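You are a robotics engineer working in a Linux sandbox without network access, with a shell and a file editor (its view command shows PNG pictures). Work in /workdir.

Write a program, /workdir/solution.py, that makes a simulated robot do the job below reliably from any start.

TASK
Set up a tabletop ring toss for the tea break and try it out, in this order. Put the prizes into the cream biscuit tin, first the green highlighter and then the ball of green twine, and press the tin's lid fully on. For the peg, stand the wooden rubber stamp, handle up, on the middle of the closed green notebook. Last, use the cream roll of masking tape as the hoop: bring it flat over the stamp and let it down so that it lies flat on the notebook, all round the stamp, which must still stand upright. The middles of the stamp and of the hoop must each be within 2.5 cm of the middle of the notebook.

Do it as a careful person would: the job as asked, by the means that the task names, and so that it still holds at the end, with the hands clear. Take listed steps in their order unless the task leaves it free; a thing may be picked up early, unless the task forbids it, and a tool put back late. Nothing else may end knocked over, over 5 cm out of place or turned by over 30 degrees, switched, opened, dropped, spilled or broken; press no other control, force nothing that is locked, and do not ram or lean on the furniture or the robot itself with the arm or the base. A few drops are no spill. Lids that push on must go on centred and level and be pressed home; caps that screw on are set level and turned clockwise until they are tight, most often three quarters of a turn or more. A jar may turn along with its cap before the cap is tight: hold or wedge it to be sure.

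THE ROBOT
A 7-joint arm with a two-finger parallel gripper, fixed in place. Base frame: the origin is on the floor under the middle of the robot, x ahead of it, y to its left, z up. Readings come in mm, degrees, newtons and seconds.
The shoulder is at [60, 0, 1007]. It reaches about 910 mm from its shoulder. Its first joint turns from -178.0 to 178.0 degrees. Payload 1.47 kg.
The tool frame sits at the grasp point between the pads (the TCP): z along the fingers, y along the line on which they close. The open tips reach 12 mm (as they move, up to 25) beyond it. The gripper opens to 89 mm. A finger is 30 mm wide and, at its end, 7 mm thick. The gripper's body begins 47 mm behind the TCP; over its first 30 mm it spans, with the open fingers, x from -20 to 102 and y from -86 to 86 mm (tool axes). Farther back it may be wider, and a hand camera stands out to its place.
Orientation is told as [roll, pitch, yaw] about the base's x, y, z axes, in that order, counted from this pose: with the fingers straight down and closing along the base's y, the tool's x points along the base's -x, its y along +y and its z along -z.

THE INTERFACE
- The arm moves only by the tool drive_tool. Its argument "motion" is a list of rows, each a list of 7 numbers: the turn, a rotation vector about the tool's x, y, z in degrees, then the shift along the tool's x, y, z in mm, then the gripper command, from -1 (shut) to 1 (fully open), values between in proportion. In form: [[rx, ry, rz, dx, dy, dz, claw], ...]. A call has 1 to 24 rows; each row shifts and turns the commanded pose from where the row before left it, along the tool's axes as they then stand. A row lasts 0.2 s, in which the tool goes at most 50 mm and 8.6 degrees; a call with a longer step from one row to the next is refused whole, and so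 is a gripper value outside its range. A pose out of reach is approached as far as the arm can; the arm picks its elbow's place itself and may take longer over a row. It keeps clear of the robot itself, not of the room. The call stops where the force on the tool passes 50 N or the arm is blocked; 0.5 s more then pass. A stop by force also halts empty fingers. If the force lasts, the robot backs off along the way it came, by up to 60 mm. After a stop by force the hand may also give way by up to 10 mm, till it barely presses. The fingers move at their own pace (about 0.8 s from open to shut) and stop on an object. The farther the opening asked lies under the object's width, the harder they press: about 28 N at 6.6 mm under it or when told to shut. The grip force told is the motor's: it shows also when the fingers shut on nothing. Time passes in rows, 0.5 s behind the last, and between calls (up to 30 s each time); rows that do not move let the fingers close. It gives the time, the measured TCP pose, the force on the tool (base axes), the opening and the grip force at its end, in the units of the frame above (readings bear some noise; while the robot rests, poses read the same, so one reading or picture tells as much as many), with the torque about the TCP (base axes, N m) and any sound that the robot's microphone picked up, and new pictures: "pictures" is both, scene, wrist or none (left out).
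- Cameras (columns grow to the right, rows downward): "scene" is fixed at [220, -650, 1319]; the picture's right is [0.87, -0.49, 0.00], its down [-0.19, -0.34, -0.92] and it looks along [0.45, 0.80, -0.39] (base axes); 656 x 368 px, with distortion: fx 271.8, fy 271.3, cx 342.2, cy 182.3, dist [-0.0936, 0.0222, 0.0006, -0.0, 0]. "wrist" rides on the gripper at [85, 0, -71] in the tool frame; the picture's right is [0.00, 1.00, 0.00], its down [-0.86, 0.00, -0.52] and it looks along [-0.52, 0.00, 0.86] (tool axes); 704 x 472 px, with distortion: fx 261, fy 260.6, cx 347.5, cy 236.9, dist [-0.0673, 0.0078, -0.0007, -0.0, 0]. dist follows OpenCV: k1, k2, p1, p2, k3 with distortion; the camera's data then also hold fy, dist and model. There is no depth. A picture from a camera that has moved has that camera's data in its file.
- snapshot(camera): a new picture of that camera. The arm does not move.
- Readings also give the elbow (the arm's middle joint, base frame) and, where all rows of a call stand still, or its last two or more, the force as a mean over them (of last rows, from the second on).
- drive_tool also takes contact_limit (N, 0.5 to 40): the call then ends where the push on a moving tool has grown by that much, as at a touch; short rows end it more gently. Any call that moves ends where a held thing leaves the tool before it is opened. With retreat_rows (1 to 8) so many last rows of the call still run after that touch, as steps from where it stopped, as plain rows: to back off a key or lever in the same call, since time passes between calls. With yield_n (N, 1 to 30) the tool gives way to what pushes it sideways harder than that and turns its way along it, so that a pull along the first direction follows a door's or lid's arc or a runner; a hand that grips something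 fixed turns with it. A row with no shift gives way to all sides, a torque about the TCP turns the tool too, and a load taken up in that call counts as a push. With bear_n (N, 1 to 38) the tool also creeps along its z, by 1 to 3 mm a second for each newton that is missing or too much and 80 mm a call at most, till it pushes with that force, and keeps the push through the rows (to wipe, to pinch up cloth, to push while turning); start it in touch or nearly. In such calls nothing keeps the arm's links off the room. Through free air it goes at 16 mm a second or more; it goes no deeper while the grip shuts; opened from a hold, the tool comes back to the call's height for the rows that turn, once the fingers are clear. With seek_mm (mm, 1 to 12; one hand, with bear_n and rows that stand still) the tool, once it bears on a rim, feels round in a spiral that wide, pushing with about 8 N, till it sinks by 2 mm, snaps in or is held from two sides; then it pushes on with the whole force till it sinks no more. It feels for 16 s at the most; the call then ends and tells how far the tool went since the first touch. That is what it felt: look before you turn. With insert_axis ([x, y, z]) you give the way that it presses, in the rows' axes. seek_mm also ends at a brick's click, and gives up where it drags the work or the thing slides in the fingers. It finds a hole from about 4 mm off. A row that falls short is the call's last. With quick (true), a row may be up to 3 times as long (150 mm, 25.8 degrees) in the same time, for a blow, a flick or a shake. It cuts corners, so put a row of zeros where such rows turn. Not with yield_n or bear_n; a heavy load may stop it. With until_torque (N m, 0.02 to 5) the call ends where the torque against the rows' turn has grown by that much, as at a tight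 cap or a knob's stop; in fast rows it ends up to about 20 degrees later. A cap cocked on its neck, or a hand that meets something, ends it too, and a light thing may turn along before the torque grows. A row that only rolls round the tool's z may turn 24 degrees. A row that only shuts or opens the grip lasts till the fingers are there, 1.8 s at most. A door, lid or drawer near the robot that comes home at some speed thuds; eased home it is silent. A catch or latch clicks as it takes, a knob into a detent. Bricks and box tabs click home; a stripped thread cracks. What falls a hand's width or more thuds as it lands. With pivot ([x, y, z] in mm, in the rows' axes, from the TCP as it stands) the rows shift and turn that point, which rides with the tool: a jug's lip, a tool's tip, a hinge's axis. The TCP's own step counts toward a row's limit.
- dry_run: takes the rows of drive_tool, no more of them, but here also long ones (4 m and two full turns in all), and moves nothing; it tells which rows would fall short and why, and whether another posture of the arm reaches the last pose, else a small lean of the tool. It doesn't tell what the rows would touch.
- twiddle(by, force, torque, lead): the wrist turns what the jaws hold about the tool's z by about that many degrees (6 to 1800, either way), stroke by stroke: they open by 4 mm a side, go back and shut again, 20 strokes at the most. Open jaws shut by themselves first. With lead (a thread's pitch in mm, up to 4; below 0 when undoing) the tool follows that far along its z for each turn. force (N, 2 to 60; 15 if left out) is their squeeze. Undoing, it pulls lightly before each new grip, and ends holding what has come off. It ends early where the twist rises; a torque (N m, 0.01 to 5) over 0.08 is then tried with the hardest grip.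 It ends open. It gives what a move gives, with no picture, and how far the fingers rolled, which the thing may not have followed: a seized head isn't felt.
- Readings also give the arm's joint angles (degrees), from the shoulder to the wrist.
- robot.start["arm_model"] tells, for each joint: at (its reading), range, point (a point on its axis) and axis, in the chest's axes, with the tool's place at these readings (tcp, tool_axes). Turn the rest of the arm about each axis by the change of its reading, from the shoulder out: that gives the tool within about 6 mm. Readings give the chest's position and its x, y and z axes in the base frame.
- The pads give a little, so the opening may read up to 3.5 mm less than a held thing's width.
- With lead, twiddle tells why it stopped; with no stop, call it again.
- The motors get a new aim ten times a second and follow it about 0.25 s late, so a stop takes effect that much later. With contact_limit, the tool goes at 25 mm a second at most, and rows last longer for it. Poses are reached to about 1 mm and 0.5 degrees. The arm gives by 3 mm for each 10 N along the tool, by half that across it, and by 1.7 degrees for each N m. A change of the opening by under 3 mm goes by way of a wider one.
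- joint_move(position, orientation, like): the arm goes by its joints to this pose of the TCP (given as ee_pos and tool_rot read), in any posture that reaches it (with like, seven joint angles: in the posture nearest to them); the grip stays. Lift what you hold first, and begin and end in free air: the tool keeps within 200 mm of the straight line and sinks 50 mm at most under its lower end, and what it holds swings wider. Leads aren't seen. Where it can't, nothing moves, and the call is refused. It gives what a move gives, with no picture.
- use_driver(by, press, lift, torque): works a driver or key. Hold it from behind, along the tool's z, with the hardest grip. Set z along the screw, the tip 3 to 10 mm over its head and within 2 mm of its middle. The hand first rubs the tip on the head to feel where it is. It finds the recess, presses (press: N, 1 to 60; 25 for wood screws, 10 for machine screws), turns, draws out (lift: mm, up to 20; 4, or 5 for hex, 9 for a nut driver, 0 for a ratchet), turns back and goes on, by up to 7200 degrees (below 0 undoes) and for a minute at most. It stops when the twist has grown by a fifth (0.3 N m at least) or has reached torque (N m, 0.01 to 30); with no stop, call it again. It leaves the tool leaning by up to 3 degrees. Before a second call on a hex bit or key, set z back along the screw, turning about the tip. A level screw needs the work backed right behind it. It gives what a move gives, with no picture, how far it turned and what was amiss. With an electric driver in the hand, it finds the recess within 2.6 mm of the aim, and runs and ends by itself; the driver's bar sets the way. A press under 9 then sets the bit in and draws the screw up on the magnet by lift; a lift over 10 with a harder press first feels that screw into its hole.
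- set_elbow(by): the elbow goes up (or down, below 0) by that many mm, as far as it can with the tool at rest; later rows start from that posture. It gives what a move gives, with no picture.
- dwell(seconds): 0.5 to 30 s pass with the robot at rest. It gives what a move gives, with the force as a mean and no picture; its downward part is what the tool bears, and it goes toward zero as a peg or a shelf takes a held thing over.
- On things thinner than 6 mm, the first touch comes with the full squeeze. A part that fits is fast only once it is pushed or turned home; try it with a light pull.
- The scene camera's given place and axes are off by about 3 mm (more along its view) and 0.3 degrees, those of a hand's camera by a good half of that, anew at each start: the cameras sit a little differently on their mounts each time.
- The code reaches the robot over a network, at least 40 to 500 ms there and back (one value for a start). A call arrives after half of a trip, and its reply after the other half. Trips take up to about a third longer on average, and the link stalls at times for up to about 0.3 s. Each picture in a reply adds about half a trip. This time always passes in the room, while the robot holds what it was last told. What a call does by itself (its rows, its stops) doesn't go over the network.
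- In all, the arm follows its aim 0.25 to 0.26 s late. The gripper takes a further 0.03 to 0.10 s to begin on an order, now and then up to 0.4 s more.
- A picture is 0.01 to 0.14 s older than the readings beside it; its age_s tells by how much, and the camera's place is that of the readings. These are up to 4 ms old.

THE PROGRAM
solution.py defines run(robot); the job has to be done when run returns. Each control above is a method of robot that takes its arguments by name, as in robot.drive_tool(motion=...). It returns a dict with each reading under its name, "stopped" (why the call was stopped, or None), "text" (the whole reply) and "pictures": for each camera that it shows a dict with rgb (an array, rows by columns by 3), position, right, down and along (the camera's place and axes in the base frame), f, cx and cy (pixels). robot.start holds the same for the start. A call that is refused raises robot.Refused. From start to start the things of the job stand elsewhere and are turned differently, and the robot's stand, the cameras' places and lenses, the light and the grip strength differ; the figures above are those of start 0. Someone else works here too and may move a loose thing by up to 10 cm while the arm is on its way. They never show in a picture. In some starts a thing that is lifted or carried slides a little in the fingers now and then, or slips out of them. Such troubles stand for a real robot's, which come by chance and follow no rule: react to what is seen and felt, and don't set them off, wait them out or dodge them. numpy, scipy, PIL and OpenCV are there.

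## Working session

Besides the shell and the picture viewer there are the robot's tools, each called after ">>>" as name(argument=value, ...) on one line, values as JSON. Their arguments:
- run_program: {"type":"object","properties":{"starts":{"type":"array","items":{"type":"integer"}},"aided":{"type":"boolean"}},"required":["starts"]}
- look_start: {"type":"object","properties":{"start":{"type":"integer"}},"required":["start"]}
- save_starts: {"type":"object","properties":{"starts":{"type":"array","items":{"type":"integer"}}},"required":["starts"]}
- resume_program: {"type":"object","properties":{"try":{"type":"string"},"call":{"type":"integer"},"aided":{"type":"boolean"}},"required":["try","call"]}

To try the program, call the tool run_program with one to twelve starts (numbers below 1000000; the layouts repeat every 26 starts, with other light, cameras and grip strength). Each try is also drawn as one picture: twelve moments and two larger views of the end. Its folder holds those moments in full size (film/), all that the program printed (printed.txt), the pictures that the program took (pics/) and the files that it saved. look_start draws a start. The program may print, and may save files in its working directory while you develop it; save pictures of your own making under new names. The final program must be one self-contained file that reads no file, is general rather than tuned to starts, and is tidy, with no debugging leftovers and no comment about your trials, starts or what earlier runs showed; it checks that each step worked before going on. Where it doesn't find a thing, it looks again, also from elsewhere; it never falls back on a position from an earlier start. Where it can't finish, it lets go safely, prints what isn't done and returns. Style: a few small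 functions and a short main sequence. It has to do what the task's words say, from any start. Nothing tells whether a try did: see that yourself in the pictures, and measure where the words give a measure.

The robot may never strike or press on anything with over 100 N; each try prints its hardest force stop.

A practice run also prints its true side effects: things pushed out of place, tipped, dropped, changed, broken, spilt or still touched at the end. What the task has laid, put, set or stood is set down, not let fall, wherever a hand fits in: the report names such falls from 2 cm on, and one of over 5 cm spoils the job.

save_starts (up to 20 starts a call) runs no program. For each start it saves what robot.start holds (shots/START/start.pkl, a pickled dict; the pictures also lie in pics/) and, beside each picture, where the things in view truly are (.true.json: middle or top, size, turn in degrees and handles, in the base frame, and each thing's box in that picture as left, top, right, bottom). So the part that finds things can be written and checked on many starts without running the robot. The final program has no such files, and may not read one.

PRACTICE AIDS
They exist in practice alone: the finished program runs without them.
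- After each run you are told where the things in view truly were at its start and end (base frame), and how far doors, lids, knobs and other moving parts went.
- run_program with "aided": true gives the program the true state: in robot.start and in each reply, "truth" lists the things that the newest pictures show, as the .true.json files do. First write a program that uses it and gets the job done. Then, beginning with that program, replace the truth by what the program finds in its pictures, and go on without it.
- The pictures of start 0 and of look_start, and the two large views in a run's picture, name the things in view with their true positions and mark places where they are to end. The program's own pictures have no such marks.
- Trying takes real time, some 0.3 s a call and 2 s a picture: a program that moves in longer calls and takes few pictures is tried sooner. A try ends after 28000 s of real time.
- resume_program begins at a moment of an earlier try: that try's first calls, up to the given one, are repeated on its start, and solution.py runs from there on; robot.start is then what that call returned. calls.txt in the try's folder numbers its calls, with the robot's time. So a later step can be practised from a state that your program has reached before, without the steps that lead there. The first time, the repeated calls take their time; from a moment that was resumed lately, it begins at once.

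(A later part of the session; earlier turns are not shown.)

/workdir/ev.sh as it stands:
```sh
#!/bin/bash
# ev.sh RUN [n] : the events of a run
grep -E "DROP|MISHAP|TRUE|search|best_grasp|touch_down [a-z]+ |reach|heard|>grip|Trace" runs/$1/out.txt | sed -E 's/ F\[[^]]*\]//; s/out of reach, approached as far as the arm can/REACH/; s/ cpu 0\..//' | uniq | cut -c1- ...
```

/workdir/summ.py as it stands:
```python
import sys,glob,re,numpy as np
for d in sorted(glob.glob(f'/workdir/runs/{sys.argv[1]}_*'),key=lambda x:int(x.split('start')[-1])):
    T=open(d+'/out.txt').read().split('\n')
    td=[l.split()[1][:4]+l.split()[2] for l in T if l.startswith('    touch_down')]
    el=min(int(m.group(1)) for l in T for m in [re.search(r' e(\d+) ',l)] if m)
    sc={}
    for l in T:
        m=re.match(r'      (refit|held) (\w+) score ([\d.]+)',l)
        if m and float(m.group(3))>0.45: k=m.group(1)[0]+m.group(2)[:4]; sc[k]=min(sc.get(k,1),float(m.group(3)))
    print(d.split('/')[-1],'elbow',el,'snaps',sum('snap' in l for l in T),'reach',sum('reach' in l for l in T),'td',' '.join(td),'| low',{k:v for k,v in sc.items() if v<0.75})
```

>>> run_program(starts=[70,71,72,73,74,75,76,77])

```text
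start 70: the program ran to its end; ended at 255 s after 158 calls; force stops 0; side effects: none; picture: runs/027_start70/film.png
truly, at the start (base frame, mm): highlighter middle [410.0, 439.0, 758.0], turned -4.0 degrees; biscuit tin middle [619.0, 362.0, 792.0], turned 24.0 degrees; ball of twine middle [354.0, 355.0, 785.0], turned 110.0 degrees; rubber stamp middle [738.0, -16.0, 789.0], turned -90.0 degrees; notebook middle [388.0, 155.0, 756.0], turned 4.0 degrees; masking tape middle [429.0, -209.0, 762.0], turned 147.0 degrees
truly, at the end (base frame, mm): biscuit tin middle [618.0, 363.0, 792.0], turned 24.0 degrees; rubber stamp middle [389.0, 156.0, 802.0], turned -29.0 degrees; notebook middle [388.0, 155.0, 756.0], turned 4.0 degrees; masking tape middle [389.0, 158.0, 775.0], turned 152.0 degrees; lid middle [618.0, 363.0, 838.0], turned 11.0 degrees; order card middle [600.0, -50.0, 750.0], turned -88.0 degrees
truly, parts that move: desk fan vanes turns from 0 (shut) to 180 (open) degrees: -0 at the start, -0 to -0 on the way, -0 at the end; desk fan speed dial turns from 0 (shut) to 120 (open) degrees: 0 at the start, 0 to 0 on the way, 0 at the end; top green box blank left dust flap turns from 90 (shut) to 0 (open) degrees: 0 at the start, 0 to 0 on the way, 0 at the end; top green box blank left back hook flap turns from 90 (shut) to 0 (open) degrees: -0 at the start, -0 to -0 on the way, -0 at the end; top green box blank tuck flap turns from 90 (shut) to 0 (open) degrees: -0.1 at the start, -0.1 to -0.1 on the way, -0.1 at the end; green box blank left back hook flap turns from 90 (shut) to 0 (open) degrees: -0 at the start, -0 to -0 on the way, -0 at the end; green box blank left back hook flap turns from 90 (shut) to 0 (open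) degrees: -0 at the start, -0 to -0 on the way, -0 at the end; green box blank tuck flap turns from 90 (shut) to 0 (open) degrees: 0 at the start, -0.1 to 0 on the way, -0.1 at the end
Mishap: the tape is no longer where it was
The ring toss is set up and tried out.

start 71: the program ran to its end; ended at 246 s after 135 calls; force stops 0; side effects: none; picture: runs/027_start71/film.png
truly, at the start (base frame, mm): highlighter middle [228.0, 378.0, 758.0], turned -145.0 degrees; biscuit tin middle [464.0, 514.0, 792.0], turned -130.0 degrees; ball of twine middle [358.0, 342.0, 785.0], turned 110.0 degrees; rubber stamp middle [607.0, 422.0, 789.0], turned -45.0 degrees; notebook middle [472.0, 212.0, 756.0], turned -49.0 degrees; masking tape middle [730.0, -17.0, 762.0], turned 168.0 degrees; lid middle [169.0, 608.0, 767.0], turned -45.0 degrees
truly, at the end (base frame, mm): biscuit tin middle [464.0, 516.0, 792.0], turned -129.0 degrees; rubber stamp middle [474.0, 212.0, 802.0], turned -121.0 degrees; notebook middle [472.0, 212.0, 756.0], turned -49.0 degrees; masking tape middle [473.0, 210.0, 775.0], turned -131.0 degrees; lid middle [464.0, 516.0, 838.0], turned -76.0 degrees; order card middle [742.0, 248.0, 750.0], turned -43.0 degrees
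truly, parts that move: desk fan speed dial turns from 0 (shut) to 120 (open) degrees: 0 at the start, 0 to 0 on the way, 0 at the end; top green box blank left dust flap turns from 90 (shut) to 0 (open) degrees: 0 at the start, 0 to 0 on the way, 0 at the end; green box blank left dust flap turns from 90 (shut) to 0 (open) degrees: 0 at the start, 0 to 0 on the way, 0 at the end; green box blank left dust flap turns from 90 (shut) to 0 (open) degrees: 0 at the start, 0 to 0 on the way, 0 at the end; desk fan vanes turns from 0 (shut) to 180 (open) degrees: -0 at the start, -0 to -0 on the way, -0 at the end; top green box blank tuck flap turns from 90 (shut) to 0 (open) degrees: -0.1 at the start, -0.1 to -0.1 on the way, -0.1 at the end; green box blank tuck flap turns from 90 (shut) to 0 (open) degrees: -0.1 at the start, -0.1 to -0.1 on the way, -0.1 at the end; green box blank tuck flap turns from 90 (shut) to 0 (open) degrees: 0 at the start, 0 to 0 on the way, 0 at the end
The ring toss is set up and tried out.

start 72: the program ran to its end; ended at 226 s after 141 calls; force stops 0; side effects: none; picture: runs/027_start72/film.png
truly, at the start (base frame, mm): highlighter middle [339.0, 374.0, 758.0], turned 177.0 degrees; biscuit tin middle [580.0, 246.0, 792.0], turned -4.0 degrees; ball of twine middle [383.0, 270.0, 785.0], turned 109.0 degrees; rubber stamp middle [751.0, -85.0, 789.0], turned -90.0 degrees; notebook middle [420.0, 30.0, 756.0], turned -90.0 degrees; masking tape middle [402.0, -143.0, 762.0], turned -132.0 degrees
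truly, at the end (base frame, mm): biscuit tin middle [583.0, 249.0, 792.0], turned -4.0 degrees; rubber stamp middle [421.0, 28.0, 802.0], turned -120.0 degrees; notebook middle [420.0, 30.0, 756.0], turned -90.0 degrees; masking tape middle [421.0, 28.0, 775.0], turned -91.0 degrees; lid middle [583.0, 249.0, 838.0], turned -176.0 degrees; order card middle [600.0, -150.0, 750.0], turned -88.0 degrees; ink pad middle [599.0, -305.0, 757.0], turned -90.0 degrees
truly, parts that move: desk fan vanes turns from 0 (shut) to 180 (open) degrees: -0 at the start, -0 to -0 on the way, -0 at the end; desk fan speed dial turns from 0 (shut) to 120 (open) degrees: 0 at the start, 0 to 0 on the way, 0 at the end; top green box blank left dust flap turns from 90 (shut) to 0 (open) degrees: 0 at the start, 0 to 0 on the way, 0 at the end; green box blank left dust flap turns from 90 (shut) to 0 (open) degrees: 0 at the start, 0 to 0 on the way, 0 at the end; top green box blank tuck flap turns from 90 (shut) to 0 (open) degrees: -0.1 at the start, -0.1 to -0.1 on the way, -0.1 at the end; green box blank tuck flap turns from 90 (shut) to 0 (open) degrees: 0 at the start, 0 to 0 on the way, 0 at the end; top green box blank left back hook flap turns from 90 (shut) to 0 (open) degrees: -0 at the start, -0 to -0 on the way, -0 at the end; green box blank left back hook flap turns from 90 (shut) to 0 (open) degrees: -0 at the start, -0 to -0 on the way, -0 at the end
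Mishap: stopped in row 2: the held thing left the tool; the commanded pose is now the measured one
The ring toss is set up and tried out.

start 73: the program ran to its end; ended at 227 s after 123 calls; force stops 0; side effects: none; picture: runs/027_start73/film.png
truly, at the start (base frame, mm): highlighter middle [167.0, 408.0, 758.0], turned -31.0 degrees; biscuit tin middle [402.0, 528.0, 792.0], turned 133.0 degrees; ball of twine middle [273.0, 332.0, 785.0], turned -32.0 degrees; rubber stamp middle [611.0, 496.0, 789.0], turned -45.0 degrees; notebook middle [491.0, 299.0, 756.0], turned 114.0 degrees; masking tape middle [771.0, 11.0, 762.0], turned -156.0 degrees; lid middle [169.0, 608.0, 767.0], turned -45.0 degrees
truly, at the end (base frame, mm): biscuit tin middle [403.0, 528.0, 792.0], turned 133.0 degrees; rubber stamp middle [492.0, 302.0, 802.0], turned -16.0 degrees; notebook middle [491.0, 299.0, 756.0], turned 114.0 degrees; masking tape middle [491.0, 300.0, 775.0], turned -171.0 degrees; lid middle [403.0, 528.0, 838.0], turned 56.0 degrees; order card middle [742.0, 248.0, 750.0], turned -43.0 degrees; desk fan speed dial middle [710.0, 583.0, 797.0], turned to 0.0 degrees (shut 0.0, open 120.0)
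truly, parts that move: top green box blank left dust flap turns from 90 (shut) to 0 (open) degrees: 0 at the start, 0 to 0 on the way, 0 at the end; top green box blank tuck flap turns from 90 (shut) to 0 (open) degrees: -0.1 at the start, -0.1 to -0.1 on the way, -0.1 at the end; green box blank tuck flap turns from 90 (shut) to 0 (open) degrees: 0 at the start, 0 to 0 on the way, 0 at the end; green box blank tuck flap turns from 90 (shut) to 0 (open) degrees: 0 at the start, 0 to 0 on the way, 0 at the end; desk fan speed dial turns from 0 (shut) to 120 (open) degrees: 0 at the start, 0 to 0 on the way, 0 at the end; top green box blank lid turns from 90 (shut) to 0 (open) degrees: 0 at the start, 0 to 0 on the way, 0 at the end; top green box blank left back hook flap turns from 90 (shut) to 0 (open) degrees: -0 at the start, -0 to -0 on the way, -0 at the end; desk fan vanes turns from 0 (shut) to 180 (open) degrees: -0 at the start, -0 to -0 on the way, -0 at the end
The ring toss is set up and tried out.

start 74: the program ran to its end; ended at 234 s after 126 calls; force stops 0; side effects: none; picture: runs/027_start74/film.png
truly, at the start (base frame, mm): highlighter middle [350.0, 418.0, 758.0], turned 175.0 degrees; biscuit tin middle [565.0, 316.0, 792.0], turned -95.0 degrees; ball of twine middle [389.0, 267.0, 785.0], turned -164.0 degrees; rubber stamp middle [729.0, -79.0, 789.0], turned -90.0 degrees; notebook middle [434.0, 57.0, 756.0], turned 96.0 degrees; masking tape middle [342.0, -158.0, 762.0], turned -22.0 degrees; order card middle [550.0, -100.0, 750.0], turned -88.0 degrees; ink pad middle [549.0, -255.0, 757.0], turned -90.0 degrees; ink pad lid middle [621.0, -255.0, 752.0], turned to 180.0 degrees (shut 0.0, open 180.0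); round sticker middle [696.0, -147.0, 751.0], turned -90.0 degrees; desk fan vanes middle [793.0, 160.0, 1015.0], turned to -0.0 degrees (shut 0.0, open 180.0); round sticker middle [696.0, -185.0, 751.0], turned -90.0 degrees; round sticker middle [696.0, -223.0, 751.0], turned -90.0 degrees; backing card of the stickers middle [715.0, -185.0, 750.0], turned -90.0 degrees; round sticker middle [734.0, -147.0, 751.0], turned -90.0 degrees; round sticker middle [734.0, -185.0, 751.0], turned -90.0 degrees
truly, at the end (base frame, mm): biscuit tin middle [567.0, 316.0, 792.0], turned -94.0 degrees; rubber stamp middle [431.0, 61.0, 802.0], turned -122.0 degrees; notebook middle [434.0, 57.0, 756.0], turned 96.0 degrees; masking tape middle [435.0, 60.0, 775.0], turned 9.0 degrees; order card middle [550.0, -100.0, 750.0], turned -88.0 degrees; lid middle [567.0, 316.0, 838.0], turned -14.0 degrees; ink pad middle [549.0, -255.0, 757.0], turned -90.0 degrees; round sticker middle [696.0, -147.0, 751.0], turned -90.0 degrees; desk fan speed dial middle [765.0, 160.0, 797.0], turned to 0.0 degrees (shut 0.0, open 120.0); ink pad lid middle [621.0, -255.0, 752.0], turned to 180.0 degrees (shut 0.0, open 180.0); round sticker middle [696.0, -185.0, 751.0], turned -90.0 degrees; desk fan vanes middle [793.0, 160.0, 1015.0], turned to -0.0 degrees (shut 0.0, open 180.0); round sticker middle [734.0, -147.0, 751.0], turned -90.0 degrees; backing card of the stickers middle [715.0, -185.0, 750.0], turned -90.0 degrees; round sticker middle [696.0, -223.0, 751.0], turned -90.0 degrees; round sticker middle [734.0, -185.0, 751.0], turned -90.0 degrees
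truly, parts that move: ink pad lid turns from 0 (shut) to 180 (open) degrees: 180 at the start, 180 to 180 on the way, 180 at the end; desk fan vanes turns from 0 (shut) to 180 (open) degrees: -0 at the start, -0 to -0 on the way, -0 at the end; desk fan speed dial turns from 0 (shut) to 120 (open) degrees: 0 at the start, 0 to 0 on the way, 0 at the end; top green box blank left dust flap turns from 90 (shut) to 0 (open) degrees: 0 at the start, 0 to 0 on the way, 0 at the end; top green box blank left back hook flap turns from 90 (shut) to 0 (open) degrees: -0 at the start, -0 to -0 on the way, -0 at the end; top green box blank tuck flap turns from 90 (shut) to 0 (open) degrees: -0.1 at the start, -0.1 to -0.1 on the way, -0.1 at the end; green box blank left back hook flap turns from 90 (shut) to 0 (open) degrees: -0 at the start, -0 to -0 on the way, -0 at the end; green box blank left back hook flap turns from 90 (shut) to 0 (open) degrees: -0 at the start, -0 to -0 on the way, -0 at the end
The ring toss is set up and tried out.

start 75: the program ran to its end; ended at 252 s after 164 calls; force stops 0; side effects: none; picture: runs/027_start75/film.png
truly, at the start (base frame, mm): highlighter middle [170.0, 366.0, 758.0], turned -126.0 degrees; biscuit tin middle [419.0, 489.0, 792.0], turned -150.0 degrees; ball of twine middle [262.0, 338.0, 785.0], turned -41.0 degrees; rubber stamp middle [762.0, 274.0, 789.0], turned -45.0 degrees; notebook middle [503.0, 250.0, 756.0], turned 140.0 degrees; masking tape middle [661.0, -81.0, 762.0], turned -165.0 degrees
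truly, at the end (base frame, mm): biscuit tin middle [420.0, 490.0, 792.0], turned -150.0 degrees; rubber stamp middle [499.0, 249.0, 802.0], turned -1.0 degrees; notebook middle [503.0, 250.0, 756.0], turned 140.0 degrees; masking tape middle [498.0, 249.0, 775.0], turned -160.0 degrees; lid middle [420.0, 490.0, 838.0], turned -9.0 degrees; order card middle [707.0, 212.0, 750.0], turned -43.0 degrees; ink pad middle [816.0, 102.0, 757.0], turned -45.0 degrees; desk fan speed dial middle [675.0, 548.0, 797.0], turned to 0.0 degrees (shut 0.0, open 120.0); round sticker middle [844.0, 282.0, 751.0], turned -45.0 degrees
truly, parts that move: desk fan speed dial turns from 0 (shut) to 120 (open) degrees: 0 at the start, 0 to 0 on the way, 0 at the end; top green box blank left dust flap turns from 90 (shut) to 0 (open) degrees: 0 at the start, 0 to 0 on the way, 0 at the end; desk fan vanes turns from 0 (shut) to 180 (open) degrees: -0 at the start, -0 to -0 on the way, -0 at the end; top green box blank tuck flap turns from 90 (shut) to 0 (open) degrees: -0.1 at the start, -0.1 to -0.1 on the way, -0.1 at the end; green box blank tuck flap turns from 90 (shut) to 0 (open) degrees: 0 at the start, 0 to 0 on the way, 0 at the end; green box blank tuck flap turns from 90 (shut) to 0 (open) degrees: -0 at the start, -0 to -0 on the way, -0 at the end; top green box blank left back hook flap turns from 90 (shut) to 0 (open) degrees: -0 at the start, -0 to -0 on the way, -0 at the end; green box blank left back hook flap turns from 90 (shut) to 0 (open) degrees: -0 at the start, -0 to -0 on the way, -0 at the end
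Mishap: the arm fell short
Mishap: the twine is no longer where it was
The ring toss is set up and tried out.

start 76: the program ran to its end; ended at 301 s after 178 calls; force stops 0; side effects: none; picture: runs/027_start76/film.png
truly, at the start (base frame, mm): highlighter middle [242.0, 402.0, 758.0], turned 49.0 degrees; biscuit tin middle [437.0, 503.0, 792.0], turned -44.0 degrees; ball of twine middle [303.0, 294.0, 785.0], turned -155.0 degrees; rubber stamp middle [619.0, 415.0, 789.0], turned -45.0 degrees; notebook middle [486.0, 227.0, 756.0], turned 112.0 degrees; masking tape middle [637.0, 65.0, 762.0], turned 91.0 degrees
truly, at the end (base frame, mm): biscuit tin middle [443.0, 504.0, 792.0], turned -44.0 degrees; rubber stamp middle [485.0, 232.0, 802.0], turned -14.0 degrees; notebook middle [486.0, 227.0, 756.0], turned 112.0 degrees; masking tape middle [484.0, 233.0, 775.0], turned 71.0 degrees; lid middle [443.0, 504.0, 838.0], turned -164.0 degrees; order card middle [778.0, 212.0, 750.0], turned -43.0 degrees
truly, parts that move: top green box blank left dust flap turns from 90 (shut) to 0 (open) degrees: 0 at the start, 0 to 0 on the way, 0 at the end; top green box blank tuck flap turns from 90 (shut) to 0 (open) degrees: -0.1 at the start, -0.1 to -0.1 on the way, -0.1 at the end; green box blank tuck flap turns from 90 (shut) to 0 (open) degrees: 0 at the start, 0 to 0 on the way, 0 at the end; green box blank tuck flap turns from 90 (shut) to 0 (open) degrees: -0 at the start, -0 to -0 on the way, -0 at the end; desk fan speed dial turns from 0 (shut) to 120 (open) degrees: 0 at the start, 0 to 0 on the way, 0 at the end; green box blank tuck flap turns from 90 (shut) to 0 (open) degrees: 0 at the start, 0 to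 0 on the way, 0 at the end; top green box blank lid turns from 90 (shut) to 0 (open) degrees: 0 at the start, 0 to 0 on the way, 0 at the end; top green box blank left back hook flap turns from 90 (shut) to 0 (open) degrees: -0 at the start, -0 to -0 on the way, -0 at the end
Mishap: the way down to the twine isn't free
Mishap: the lid doesn't go home
The ring toss is set up and tried out.

start 77: the program ran to its end; ended at 235 s after 145 calls; force stops 0; side effects: none; picture: runs/027_start77/film.png
truly, at the start (base frame, mm): highlighter middle [251.0, 451.0, 758.0], turned -11.0 degrees; biscuit tin middle [396.0, 523.0, 792.0], turned -45.0 degrees; ball of twine middle [339.0, 350.0, 785.0], turned -2.0 degrees; rubber stamp middle [599.0, 497.0, 789.0], turned -45.0 degrees; notebook middle [456.0, 189.0, 756.0], turned -45.0 degrees; masking tape middle [676.0, 75.0, 762.0], turned 134.0 degrees; lid middle [134.0, 573.0, 767.0], turned -45.0 degrees
truly, at the end (base frame, mm): biscuit tin middle [448.0, 454.0, 792.0], turned -45.0 degrees; rubber stamp middle [457.0, 184.0, 802.0], turned -14.0 degrees; notebook middle [456.0, 189.0, 756.0], turned -45.0 degrees; masking tape middle [459.0, 184.0, 775.0], turned 111.0 degrees; lid middle [448.0, 454.0, 838.0], turned -32.0 degrees; order card middle [707.0, 212.0, 750.0], turned -43.0 degrees; ink pad middle [816.0, 102.0, 757.0], turned -45.0 degrees
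truly, parts that move: top green box blank left dust flap turns from 90 (shut) to 0 (open) degrees: 0 at the start, 0 to 0 on the way, 0 at the end; top green box blank tuck flap turns from 90 (shut) to 0 (open) degrees: -0.1 at the start, -0.1 to -0.1 on the way, -0.1 at the end; desk fan speed dial turns from 0 (shut) to 120 (open) degrees: 0 at the start, 0 to 0 on the way, 0 at the end; green box blank tuck flap turns from 90 (shut) to 0 (open) degrees: 0 at the start, 0 to 0 on the way, 0 at the end; green box blank tuck flap turns from 90 (shut) to 0 (open) degrees: 0 at the start, 0 to 0 on the way, 0 at the end; green box blank tuck flap turns from 90 (shut) to 0 (open) degrees: -0 at the start, -0 to -0 on the way, -0 at the end; top green box blank left back hook flap turns from 90 (shut) to 0 (open) degrees: -0 at the start, -0 to -0 on the way, -0 at the end; green box blank left back hook flap turns from 90 (shut) to 0 (open) degrees: -0 at the start, -0 to -0 on the way, -0 at the end
The ring toss is set up and tried out.
```

```bash
cd /workdir && python3 summ.py 027; for s in 72 75 76 77; do echo == $s; ./ev.sh 027_start$s 70 190 | tail -n +8; done
```

```text
027_start70 elbow 1124 snaps 1 reach 0 td high0.8 twin0.2 lid13.6 stam0.2 tape-0.6 | low {}
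027_start71 elbow 1179 snaps 1 reach 0 td high2.2 twin0.1 lid12.7 stam0.4 tape-0.6 | low {}
027_start72 elbow 1182 snaps 1 reach 0 td high1.0 twin0.0 lid1.0 stam0.6 tape-1.0 | low {}
027_start73 elbow 1165 snaps 1 reach 0 td high2.9 twin0.1 lid0.9 stam0.0 tape-0.9 | low {}
027_start74 elbow 1169 snaps 1 reach 0 td high2.9 twin-0.1 lid11.5 stam0.0 tape-0.4 | low {}
027_start75 elbow 1166 snaps 1 reach 1 td high1.2 twin1.1 lid1.2 stam1.3 tape-0.1 | low {}
027_start76 elbow 1196 snaps 1 reach 0 td high0.3 twin0.1 lid0.6 lid-2.3 lid11.9 stam0.1 tape-0.3 | low {}
027_start77 elbow 1180 snaps 0 reach 0 td high-0.8 twin-0.1 lid1.5 stam0.1 tape-0.2 | low {}
== 72
    best_grasp highlighter cost 8.0 choice 17
  t41.5 stow_highlighter>move>pick>grip n1 p[330.0, 375.0, 779.4] w17.1 f27.5 q[42, 16, 13, 134, -27, 28, 82] e1278  
MISHAP stopped in row 2: the held thing left the tool; the commanded pose is now the measured one
    search highlighter True [331.5 371.7 750. ] tilt 0
    best_grasp highlighter cost 11.3 choice 24 cpu 1.5
  t68.5 stow_highlighter>move>pick>grip n1 p[318.8, 371.6, 780.3] w16.6 f27.8 q[44, 14, 15, 136, -49, 29, 107] e1277  
    touch_down highlighter 1.0
  t83.9 stow_highlighter>move>place>let_go>grip n1 p[564.3, 268.4, 784.7] w27.6 f0.1 q[12, 27, 16, 122, 29, 14, -62] e1244  
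    best_grasp twine cost 7.7 choice 86
  t101.4 stow_twine>move>pick>grip n1 p[383.0, 269.9, 793.8] w72.7 f27.9 q[26, 5, 13, 152, -5, 9, 3] e1296  
    touch_down twine 0.0
  t116.2 stow_twine>move>place>let_go>grip n1 p[607.0, 231.2, 797.7] w83.4 f0.1 q[22, 32, 5, 105, -26, 39, 80] e1228  
    best_grasp lid cost 7.7 choice 28
  t135.4 close_tin>pick>grip n1 p[452.9, 501.9, 797.6] w20.5 f27.6 q[18, 45, 36, 94, -13, 40, -59] e1182  
    touch_down lid 1.0
  t152.4 close_tin>let_go>grip n1 p[575.6, 245.2, 867.4] w43.7 f0.1 q[9, 16, 17, 122, -11, 22, 6] e1275  ['heard: snap']
    best_grasp stamp cost 10.2 choice 4
  t171.2 stand_stamp>move>pick>grip n1 p[745.7, -82.5, 818.2] w30.8 f27.8 q[15, 41, -24, 108, -8, -4, 32] e1192  
    touch_down stamp 0.6
  t182.7 stand_stamp>move>place>let_go>grip n1 p[421.0, 28.2, 832.0] w44.0 f0.0 q[126, 39, -97, 161, 10, 18, 72] e1240  
    best_grasp tape cost 5.0 choice 22
  t206.9 ring_stamp>move>pick>grip n1 p[408.7, -188.8, 782.1] w22.2 f28.0 q[56, -40, -102, 158, 21, 0, -97] e1226  
    touch_down tape -1.0
  t220.7 ring_stamp>move>place>let_go>grip n1 p[455.5, -1.1, 794.9] w29.9 f0.1 q[81, -35, -99, 155, 24, 11, -104] e1242  
== 75
    best_grasp highlighter cost 8.3 choice 17
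  t40.1 stow_highlighter>move>pick>grip n1 p[163.1, 360.4, 779.2] w16.9 f28.0 q[21, 2, 51, 156, -21, 14, 38] e1300  
    touch_down highlighter 1.2
  t55.4 stow_highlighter>move>place>let_go>grip n1 p[420.8, 461.8, 784.3] w27.3 f0.0 q[29, 38, 30, 102, -41, 47, 98] e1213  
    best_grasp twine cost 14.3 choice 68 cpu 1.9
  t74.1 stow_twine>move>pick>grip n1 p[262.6, 340.2, 792.9] w72.6 f28.0 q[-30, -18, 104, 160, 22, -2, 25] e1282  
MISHAP the arm fell short
MISHAP stopped in row 2: the held thing left the tool; the commanded pose is now the measured one
    search twine True [262.6 353.3 750. ] tilt 0
    best_grasp twine cost 13.5 choice 88 cpu 1.8
MISHAP the twine is no longer where it was
    search twine True [294.5 285.1 750. ] tilt 0
    best_grasp twine cost 19.4 choice 118 cpu 2.7
  t124.0 stow_twine>move>pick>grip n1 p[293.0, 284.8, 794.2] w72.0 f28.0 q[123, -15, -78, 161, 36, 8, -86] e1297  
    touch_down twine 1.1
  t138.5 stow_twine>move>place>let_go>grip n1 p[427.5, 522.9, 799.3] w83.8 f0.1 q[81, 39, -31, 104, 62, 32, -72] e1207  
    best_grasp lid cost 4.7 choice 18
  t147.6 close_tin>pick>unwind n8 p[125.8, 494.5, 902.5] w44.2 f0.0 q[175, 19, -92, 136, 41, 27, -30] e1284  ["REACH: row 1 (row 1: the arm would meet the robot's body; short by 43.0 mm and 
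  t162.6 close_tin>pick>grip n1 p[133.0, 568.3, 798.3] w21.3 f27.8 q[76, 25, 7, 122, -9, 16, 7] e1250  
    touch_down lid 1.2
  t176.2 close_tin>press n2 p[421.9, 485.5, 869.3] w21.3 f27.8 q[36, 28, 14, 100, 15, 47, -80] e1242 STOP ['the tool went since the first touch: [0.3, 0.2, -1.1]', 'heard: snap', 'stopped in
  t177.6 close_tin>let_go>grip n1 p[422.8, 486.3, 869.2] w44.1 f0.1 q[36, 28, 14, 100, 15, 48, -80] e1241  
    best_grasp stamp cost 3.8 choice 7
  t195.2 stand_stamp>move>pick>grip n1 p[758.5, 274.4, 817.4] w31.2 f27.5 q[20, 48, 1, 92, -3, 0, 2] e1166  
    touch_down stamp 1.3
  t207.0 stand_stamp>move>place>let_go>grip n1 p[498.9, 248.4, 832.0] w44.5 f0.1 q[-49, 34, 67, 143, -20, 1, -37] e1240  
    best_grasp tape cost 1.1 choice 17
  t232.3 ring_stamp>move>pick>grip n1 p[657.4, -33.6, 783.5] w22.0 f27.4 q[22, 37, -34, 126, -36, -24, 48] e1212  
    touch_down tape -0.1
  t247.7 ring_stamp>move>place>let_go>grip n1 p[491.0, 293.4, 796.5] w30.0 f0.1 q[100, 38, -60, 141, -8, -10, 63] e1222  
== 76
    best_grasp highlighter cost 9.7 choice 17 cpu 2.9
  t45.0 stow_highlighter>move>pick>grip n1 p[243.4, 401.8, 779.0] w15.9 f27.9 q[31, 13, 32, 142, -30, 19, 41] e1282  
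    touch_down highlighter 0.3
  t62.5 stow_highlighter>move>place>let_go>grip n1 p[432.5, 477.7, 782.7] w27.6 f0.1 q[39, 40, 20, 93, -29, 51, 104] e1199  
    best_grasp twine cost 20.2 choice 118 cpu 11.9
MISHAP the way down to the twine isn't free
    search twine True [366.6 319.8 750. ] tilt 0
    best_grasp twine cost 13.9 choice 88 cpu 6.2
  t120.9 stow_twine>move>pick>grip n1 p[368.6, 321.1, 794.9] w72.6 f27.8 q[43, 8, 4, 154, 2, -8, -2] e1291  
    touch_down twine 0.1
  t137.9 stow_twine>move>place>let_go>grip n1 p[457.1, 533.5, 799.2] w83.6 f0.0 q[48, 37, 5, 104, 5, 14, -14] e1211  
    best_grasp lid cost 7.5 choice 19
  t157.3 close_tin>pick>grip n1 p[204.1, 565.3, 797.6] w20.7 f28.1 q[69, 26, 6, 123, -14, 9, 11] e1250  
    touch_down lid 0.6
MISHAP the lid doesn't go home
    touch_down lid -2.3
  t189.0 recover>put_back>let_go>grip n1 p[202.6, 564.3, 797.3] w43.3 f0.0 q[68, 26, 6, 124, -17, 7, 14] e1248  
    best_grasp lid cost 8.1 choice 24
  t211.2 close_tin>pick>grip n1 p[209.7, 564.9, 797.5] w21.0 f27.8 q[60, 27, 15, 119, 23, 16, -55] e1244  
    touch_down lid 11.9
  t226.6 close_tin>press n2 p[434.2, 505.9, 868.5] w21.0 f27.7 q[83, 35, -28, 95, -10, 47, 80] e1219 STOP ['the tool went since the first touch: [-0.4, -0.5, -1.1]', 'heard: snap', 'stopped 
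  t228.0 close_tin>let_go>grip n1 p[434.2, 505.8, 868.4] w44.0 f0.0 q[83, 35, -28, 95, -10, 47, 80] e1219  
    best_grasp stamp cost 4.7 choice 7
  t247.3 stand_stamp>move>pick>grip n1 p[617.6, 410.9, 818.5] w30.8 f28.4 q[44, 40, -1, 103, 52, -5, -47] e1199  
    touch_down stamp 0.1
  t260.1 stand_stamp>move>place>let_go>grip n1 p[482.9, 228.0, 831.6] w43.8 f0.0 q[-2, 8, 26, 140, 85, 23, -122] e1291  
    best_grasp tape cost 1.3 choice 16
  t280.3 ring_stamp>move>pick>grip n1 p[633.9, 17.7, 781.2] w22.2 f27.8 q[4, 31, -8, 134, -19, -26, 13] e1232  
    touch_down tape -0.3
  t295.7 ring_stamp>move>place>let_go>grip n1 p[465.9, 191.2, 794.3] w30.2 f0.0 q[111, 43, -60, 147, 58, -4, 19] e1202  
== 77
    search tin True [449.2 451.5 750. ] tilt 0
    best_grasp highlighter cost 11.4 choice 17
  t46.3 stow_highlighter>move>pick>grip n1 p[251.4, 448.5, 778.3] w16.8 f28.2 q[63, 20, 7, 126, -22, 34, 98] e1262  
    touch_down highlighter -0.8
  t66.8 stow_highlighter>move>place>let_go>grip n1 p[421.5, 455.7, 781.5] w27.5 f0.0 q[33, 33, 17, 108, 1, 34, -58] e1225  
    best_grasp twine cost 18.6 choice 88 cpu 4.2
  t91.8 stow_twine>move>pick>grip n1 p[340.3, 349.5, 793.6] w72.6 f27.2 q[49, 9, -3, 153, -22, -8, 18] e1288  
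    touch_down twine -0.1
  t107.7 stow_twine>move>place>let_go>grip n1 p[479.7, 459.1, 797.5] w83.3 f0.1 q[31, 35, 22, 105, -57, 34, 87] e1218  
    best_grasp lid cost 3.2 choice 18
  t129.2 close_tin>pick>grip n1 p[133.2, 566.9, 796.9] w21.2 f27.7 q[43, 32, 38, 119, -47, 23, 34] e1234  
    touch_down lid 1.5
  t149.0 close_tin>let_go>grip n1 p[448.8, 448.0, 867.2] w43.9 f0.0 q[-6, 38, 58, 108, -27, 41, -34] e1223  
    best_grasp stamp cost 8.9 choice 6
  t177.2 stand_stamp>move>pick>grip n1 p[599.0, 494.0, 819.3] w31.0 f27.6 q[39, 45, 4, 90, -7, 16, 4] e1181  
    touch_down stamp 0.1
  t192.7 stand_stamp>move>place>let_go>grip n1 p[456.3, 183.4, 832.4] w44.1 f0.0 q[-4, 1, 23, 145, 60, 27, -106] e1297  
    best_grasp tape cost 1.6 choice 17
  t211.8 ring_stamp>move>pick>grip n1 p[661.0, 119.1, 781.7] w22.6 f28.3 q[-6, 35, 12, 108, -124, 4, 118] e1215  
    touch_down tape -0.2
  t228.3 ring_stamp>move>place>let_go>grip n1 p[462.6, 228.7, 794.7] w30.3 f0.1 q[23, 12, 14, 140, -92, 32, 133] e1284  
```

```bash
cd /workdir && for s in 77 72 76; do echo == $s; awk '/close_tin>pick>grip/{f=1} f{print} /close_tin>let_go>grip|doesn.t go home/{if(f) exit}' runs/027_start$s/out.txt | cut -c1-520; done
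```

```text
== 77
  t129.2 close_tin>pick>grip n1 p[133.2, 566.9, 796.9] F[-1.0, 1.0, 3.3] w21.2 f27.7 q[43, 32, 38, 119, -47, 23, 34] e1234  
  t130.5 pick>rise>go n2 p[134.5, 566.7, 842.2] F[-0.6, -0.1, -1.9] w21.2 f27.8 q[38, 27, 45, 119, -39, 28, 28] e1252  
  t133.4 bring>travel>go n11 p[446.1, 447.4, 908.4] F[1.0, 0.6, -0.9] w21.2 f27.7 q[-9, 35, 63, 106, -24, 46, -36] e1233  
  t134.2 bring>travel>go n1 p[449.4, 445.1, 909.8] F[0.3, 0.0, -1.7] w21.2 f27.5 q[-9, 36, 63, 106, -24, 47, -36] e1233  
  VIEW 23 close_tin>bring>check_load
      held lid score 0.99 share 0.71 at [449.  450.7 861.8] moved [-0.2  0.  -1.1] turned 0.5 tilt 0.6
  t135.8 close_tin>bring>come_down n3 p[450.5, 443.8, 898.6] F[0.2, -0.4, -0.7] w21.2 f27.9 q[-9, 36, 62, 106, -25, 46, -36] e1228  
  VIEW 24 close_tin>bring>check_load
      held lid score 0.97 share 0.72 at [450.3 449.6 850.3] moved [-0.2  0.5 -1.3] turned 0.2 tilt 0.3
  t137.0 touch_down>come_down>go n1 p[448.9, 445.1, 899.7] F[0.3, 0.3, -1.5] w21.2 f27.9 q[-8, 36, 62, 106, -25, 45, -35] e1229  
  t142.3 touch_down>come_down n24 p[447.6, 446.0, 869.5] F[0.3, -1.0, -0.3] w21.2 f27.8 q[-6, 38, 59, 108, -27, 42, -34] e1223 STOP 
    touch_down lid 1.5 cpu 0.0
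  t144.9 close_tin>press n2 p[448.2, 446.5, 867.3] F[0.5, -0.2, -0.8] w21.2 f27.6 q[-6, 38, 58, 108, -27, 41, -34] e1223 STOP ['the tool went since the first touch: [0.6, 0.3, -1.7]', 'stopped in row 2: it sank and bears again, or is held from two sides; the commanded pose is now the measured one']
  VIEW 25 close_tin>check_load
      held lid score 1.00 share 0.72 at [448.  452.2 819. ] moved [-0.3 -0.2 -1.4] turned 0.4 tilt 0.5
  t147.3 close_tin>press n2 p[448.7, 448.0, 867.1] F[0.5, -1.3, 0.4] w21.2 f28.0 q[-6, 38, 58, 108, -27, 41, -34] e1223 STOP ['the tool went since the first touch: [0.6, 1.0, -0.2]', 'stopped in row 2: it sank and bears again, or is held from two sides; the commanded pose is now the measured one']
  VIEW 26 close_tin>check_load
      held lid score 1.00 share 0.71 at [448.8 453.7 818.8] moved [ 0.5 -0.1 -1.4] turned 0.6 tilt 0.1
  t149.0 close_tin>let_go>grip n1 p[448.8, 448.0, 867.2] F[-0.3, -0.4, -0.5] w43.9 f0.0 q[-6, 38, 58, 108, -27, 41, -34] e1223  
== 72
  t135.4 close_tin>pick>grip n1 p[452.9, 501.9, 797.6] F[0.6, -1.6, 1.9] w20.5 f27.6 q[18, 45, 36, 94, -13, 40, -59] e1182  
  t136.5 pick>rise>go n2 p[452.8, 501.3, 841.2] F[0.5, -1.5, -1.4] w20.5 f28.2 q[17, 41, 38, 93, -11, 45, -59] e1198  
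  t139.8 bring>travel>go n14 p[573.4, 244.4, 910.7] F[0.5, -0.6, -0.7] w20.5 f27.2 q[7, 12, 19, 118, -7, 33, 4] e1283  
  VIEW 27 close_tin>bring>check_load
      held lid score 1.00 share 0.72 at [579.7 247.3 864.2] moved [ 0.8 -1.   1.2] turned 0.2 tilt 0.4
  t141.2 close_tin>bring>come_down n3 p[571.6, 244.0, 898.5] F[-0.1, -0.4, -1.1] w20.5 f27.5 q[8, 13, 18, 120, -8, 30, 5] e1282  
  VIEW 28 close_tin>bring>check_load
      held lid score 1.00 share 0.72 at [577.9 247.1 851.9] moved [-0.3  0.4  1. ] turned 0.1 tilt 0.2
  t146.3 touch_down>come_down n24 p[572.6, 243.8, 869.6] F[-0.4, -0.9, -0.1] w20.5 f27.8 q[8, 16, 18, 121, -10, 26, 6] e1275 STOP 
    touch_down lid 1.0 cpu 0.0
  t148.8 close_tin>press n2 p[573.8, 244.3, 867.6] F[-0.1, -0.7, -0.7] w20.5 f28.0 q[8, 16, 17, 122, -11, 24, 6] e1275 STOP ['the tool went since the first touch: [0.7, 0.2, -1.8]', 'stopped in row 2: it sank and bears again, or is held from two sides; the commanded pose is now the measured one']
  VIEW 29 close_tin>check_load
      held lid score 0.99 share 0.70 at [580.5 247.9 821.3] moved [-0.6 -0.3  1.1] turned 1.1 tilt 0.5
  t150.9 close_tin>press n2 p[575.8, 245.1, 867.4] F[-1.1, 0.3, 0.2] w20.5 f28.2 q[9, 16, 17, 122, -11, 22, 6] e1275 STOP ['the tool went since the first touch: [1.3, 0.5, -0.2]', 'stopped in row 2: it sank and bears again, or is held from two sides; the commanded pose is now the measured one']
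  VIEW 30 close_tin>check_load
      held lid score 1.00 share 0.70 at [582.5 248.8 821.2] moved [-0.5 -0.2  1.1] turned 1.0 tilt 0.5
  t152.4 close_tin>let_go>grip n1 p[575.6, 245.2, 867.4] F[0.1, -1.0, 0.2] w43.7 f0.1 q[9, 16, 17, 122, -11, 22, 6] e1275  ['heard: snap']
== 76
  t157.3 close_tin>pick>grip n1 p[204.1, 565.3, 797.6] F[-0.4, -0.5, 3.5] w20.7 f28.1 q[69, 26, 6, 123, -14, 9, 11] e1250  
  t158.9 pick>rise>go n5 p[202.8, 563.3, 909.7] F[-1.0, -0.4, -0.8] w20.7 f28.0 q[63, 12, 13, 120, -7, 25, 5] e1290  
  t159.8 pick>rise>go n1 p[204.6, 567.2, 913.0] F[-1.0, -0.3, -0.5] w20.7 f28.3 q[64, 12, 12, 120, -8, 26, 6] e1281  
  t163.2 bring>travel>go n14 p[432.8, 503.2, 912.7] F[-0.8, 0.3, -1.4] w20.7 f27.3 q[71, 29, -14, 91, -18, 55, 84] e1237  
  VIEW 26 close_tin>bring>check_load
      held lid score 1.00 share 0.69 at [440.4 500.  863.3] moved [ 0.8 -0.6  0.6] turned 0.6 tilt 0.5
  t164.3 bring>come_down>go n1 p[432.1, 504.9, 912.8] F[0.0, 0.1, -1.5] w20.7 f27.8 q[71, 30, -14, 90, -18, 56, 84] e1234  
  t165.5 close_tin>bring>come_down n3 p[431.3, 504.7, 899.2] F[0.5, 0.5, -1.4] w20.7 f27.6 q[71, 31, -14, 91, -18, 55, 85] e1230  
  VIEW 27 close_tin>bring>check_load
      held lid score 1.00 share 0.69 at [438.6 500.8 850.1] moved [-0.1 -0.1  0.8] turned 0.2 tilt 0.0
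  t170.6 touch_down>come_down n24 p[431.1, 503.8, 871.5] F[-1.0, 0.6, -1.1] w20.7 f28.2 q[71, 32, -14, 93, -19, 51, 86] e1225 STOP 
    touch_down lid 0.6 cpu 0.0
  t173.0 close_tin>press n2 p[432.2, 504.7, 867.9] F[-0.2, -0.2, -0.4] w20.7 f27.5 q[72, 33, -14, 93, -20, 51, 87] e1229 STOP ['the tool went since the first touch: [0.6, 0.3, -1.6]', 'stopped in row 2: it sank and bears again, or is held from two sides; the commanded pose is now the measured one']
  VIEW 28 close_tin>check_load
      held lid score 1.00 share 0.68 at [439.9 501.1 819. ] moved [-0.4  0.4  0.9] turned 1.1 tilt 0.2
  t175.2 close_tin>press n2 p[432.7, 506.5, 867.9] F[0.0, 0.0, -1.2] w20.7 f27.6 q[72, 33, -14, 93, -20, 50, 88] e1226 STOP ['the tool went since the first touch: [0.4, 1.3, -0.3]', 'stopped in row 2: it sank and bears again, or is held from two sides; the commanded pose is now the measured one']
  VIEW 29 close_tin>check_load
      held lid score 1.00 share 0.68 at [440.4 502.6 819. ] moved [-0.3 -0.3  0.8] turned 0.2 tilt 0.2
MISHAP the lid doesn't go home
```

```bash
cd /workdir && awk '/stow_twine>move>pick>grip/{f=1} f{print; n++} n>16{exit}' runs/027_start75/out.txt | cut -c1-400; echo ...; grep -n -B6 -A4 "REACH\|out of reach" runs/027_start75/out.txt | cut -c1-420; echo; echo == 76; grep -n -B10 -A3 "way down to the twine" runs/027_start76/out.txt | cut -c1-300
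```

```text
  t74.1 stow_twine>move>pick>grip n1 p[262.6, 340.2, 792.9] F[-0.3, -1.6, 5.1] w72.6 f28.0 q[-30, -18, 104, 160, 22, -2, 25] e1282  
  t75.0 pick>rise>go n2 p[262.7, 338.9, 839.3] F[0.1, 0.2, -0.2] w71.8 f1.1 q[-1, -23, 74, 160, 27, 10, 20] e1283  
  t76.6 pick>rise>go n1 p[264.8, 345.1, 848.9] F[1.8, -3.8, 24.3] w7.6 f5.8 q[0, -24, 73, 159, 27, 11, 20] e1281  
MISHAP the arm fell short
  t77.7 recover>rise>go n2 p[262.7, 340.6, 859.2] F[0.0, 0.0, 0.7] w0.0 f22.6 q[5, -26, 67, 159, 28, 15, 18] e1281 STOP ['stopped in row 2: the held thing left the tool; the commanded pose is now the measured one']
MISHAP stopped in row 2: the held thing left the tool; the commanded pose is now the measured one
  t79.6 recover>unwind n7 p[299.9, 343.4, 1173.6] F[0.5, 0.6, 0.7] w0.0 f23.0 q[8, -37, 36, 117, 16, 70, 11] e1267  
  t84.2 find>travel>go n7 p[370.0, 422.3, 973.2] F[0.3, -0.8, 0.4] w88.8 f0.1 q[57, -4, -3, 130, -1, 30, 1] e1304  
  t85.0 find>travel>go n1 p[369.3, 421.7, 969.4] F[-0.1, -0.2, 0.0] w88.8 f0.1 q[57, -4, -3, 131, -1, 30, 1] e1302  
  VIEW 15 stow_twine>stow_highlighter>move>seen_in_place>find
      refit highlighter score 0.98 share 1.00 at [424.4 463.  754. ] moved [-0.3  0.3  0. ] turned 0.0 tilt 0.0
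      refit tin score 0.92 share 1.00 at [418.3 489.5 750. ] moved [-0.4  0.1  0. ] turned 9.6 tilt 0.0
    search twine True [262.6 353.3 750. ] tilt 0 cpu 0.4
  t87.4 find>travel>go n6 p[239.8, 314.8, 982.7] F[0.2, -0.3, 0.2] w88.8 f0.1 q[62, -30, -1, 145, -1, 54, 1] e1287  
  t88.2 find>travel>go n1 p[240.1, 315.2, 985.3] F[-0.2, -0.6, 1.0] w88.8 f0.0 q[62, -30, -1, 145, -1, 55, 1] e1287  
  VIEW 16 stow_twine>move>seen_in_place>find
      refit twine score 1.00 share 1.00 at [262.1 352.4 750. ] moved [-0.5 -1.   0. ] turned 15.5 tilt 0.0
...
140-      refit tin score 0.91 share 0.94 at [419.1 488.8 750. ] moved [ 1.4 -0.4  0. ] turned 0.4 tilt 0.0
141-  t145.9 find>travel>go n8 p[126.1, 497.1, 904.1] F[0.0, -0.7, 0.1] w89.0 f0.0 q[176, 15, -92, 136, 34, 25, -25] e1292  
142-  t146.6 find>travel>go n1 p[125.6, 495.5, 901.9] F[-0.2, 0.7, 0.6] w89.0 f0.0 q[176, 16, -92, 137, 36, 25, -26] e1291  
143-  VIEW 28 close_tin>find
144-      refit lid score 1.00 share 1.00 at [133.7 574.  750. ] moved [-1.7 -3.   0. ] turned 0.4 tilt 0.0
145-    best_grasp lid cost 4.7 choice 18 cpu 0.0
146:  t147.6 close_tin>pick>unwind n8 p[125.8, 494.5, 902.5] F[0.3, 0.1, 0.7] w44.2 f0.0 q[175, 19, -92, 136, 41, 27, -30] e1284  ["out of reach, approached as far as the arm can: row 1 (row 1: the arm would meet the robot's body; short by 43.0 mm and 0.0 degrees)"]
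147-  t154.2 pick>travel>go n11 p[133.6, 565.8, 894.5] F[-0.3, -0.9, 0.1] w44.2 f0.0 q[71, 13, 12, 119, -5, 30, 4] e1280  
148-  t155.0 pick>travel>go n1 p[133.0, 568.0, 894.4] F[0.3, 0.1, 0.2] w44.2 f0.1 q[71, 14, 12, 119, -6, 30, 4] e1280  
149-  VIEW 29 close_tin>pick>aim_at
150-      refit lid score 1.00 share 0.82 at [133.7 573.7 750. ] moved [ 0.1 -0.3  0. ] turned 1.1 tilt 0.0

== 76
54-      refit tin score 0.90 share 0.99 at [439.3 501.3 750. ] moved [ 3.6 -1.2  0. ] turned 1.8 tilt 0.0
55-  t70.5 find>travel>go n7 p[283.7, 263.9, 916.6] F[-0.5, -0.1, -0.7] w88.4 f0.0 q[17, -32, 33, 153, 24, 48, -18] e1279  
56-  VIEW 11 stow_twine>move>seen_in_place>find
57-      refit twine score 1.00 share 1.00 at [305.7 292.7 750. ] moved [-2.3  1.7  0. ] turned 15.7 tilt 0.0
58-    best_grasp twine cost 20.2 choice 118 cpu 11.9
59-  t84.8 pick>travel>go n8 p[306.9, 292.9, 893.3] F[0.2, 0.1, 0.2] w88.4 f0.1 q[35, -19, 9, 154, 40, 35, -83] e1300  
60-  VIEW 12 stow_twine>move>pick>aim_at
61-      refit twine score 1.00 share 1.00 at [306.2 294.8 750. ] moved [0.5 2.1 0. ] turned 1.7 tilt 0.0
62-  t85.9 pick>come_down>go n1 p[305.2, 294.2, 893.1] F[-0.2, 0.4, 0.2] w88.4 f0.1 q[35, -19, 9, 154, 40, 36, -83] e1302  
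63-  t89.6 move>pick>come_down n16 p[307.3, 295.0, 831.0] F[-0.7, -0.4, 1.1] w88.4 f0.3 q[39, -8, 8, 155, 53, 24, -96] e1303 STOP 
64:MISHAP the way down to the twine isn't free
65-  t90.8 recover>rise>go n3 p[306.9, 295.0, 891.9] F[-0.1, -0.1, -0.7] w88.4 f0.0 q[35, -19, 9, 154, 41, 35, -83] e1301  
66-  t92.8 recover>unwind n7 p[331.0, 319.7, 1169.8] F[-0.4, -0.1, 0.0] w88.4 f0.1 q[30, -22, 7, 112, 24, 78, -61] e1298  
67-  t97.5 find>travel>go n9 p[389.8, 433.9, 898.2] F[0.0, -0.1, -0.3] w88.4 f0.0 q[55, 6, -2, 132, 0, 15, 1] e1296  
```

```bash
cd /workdir && for s in 77 72 76 73; do echo == $s; grep -n -i -B2 -A5 "bear_n" runs/027_start$s/calls.txt | cut -c1-200 | head -14; done; grep -l . runs/*/out.txt | while read f; do n=$(grep -c "close_tin>press" $f); s=$(grep -c "snap" $f); [ "$n" -gt 0 ] && echo "$f presses $n snaps $s"; done | awk '$3!=1 || $5!=1'
```

```text
== 77
== 72
== 76
== 73
runs/014_start6/out.txt presses 2 snaps 1
runs/015_start30/out.txt presses 2 snaps 1
runs/015_start45/out.txt presses 2 snaps 1
runs/015_start47/out.txt presses 2 snaps 1
runs/018_start13/out.txt presses 2 snaps 2
runs/018_start16/out.txt presses 2 snaps 1
runs/018_start20/out.txt presses 1 snaps 2
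runs/018_start24/out.txt presses 1 snaps 2
runs/018_start9/out.txt presses 2 snaps 2
runs/024_start11/out.txt presses 2 snaps 1
runs/025_start55/out.txt presses 2 snaps 1
runs/027_start72/out.txt presses 2 snaps 1
runs/027_start76/out.txt presses 3 snaps 1
runs/027_start77/out.txt presses 2 snaps 0
```

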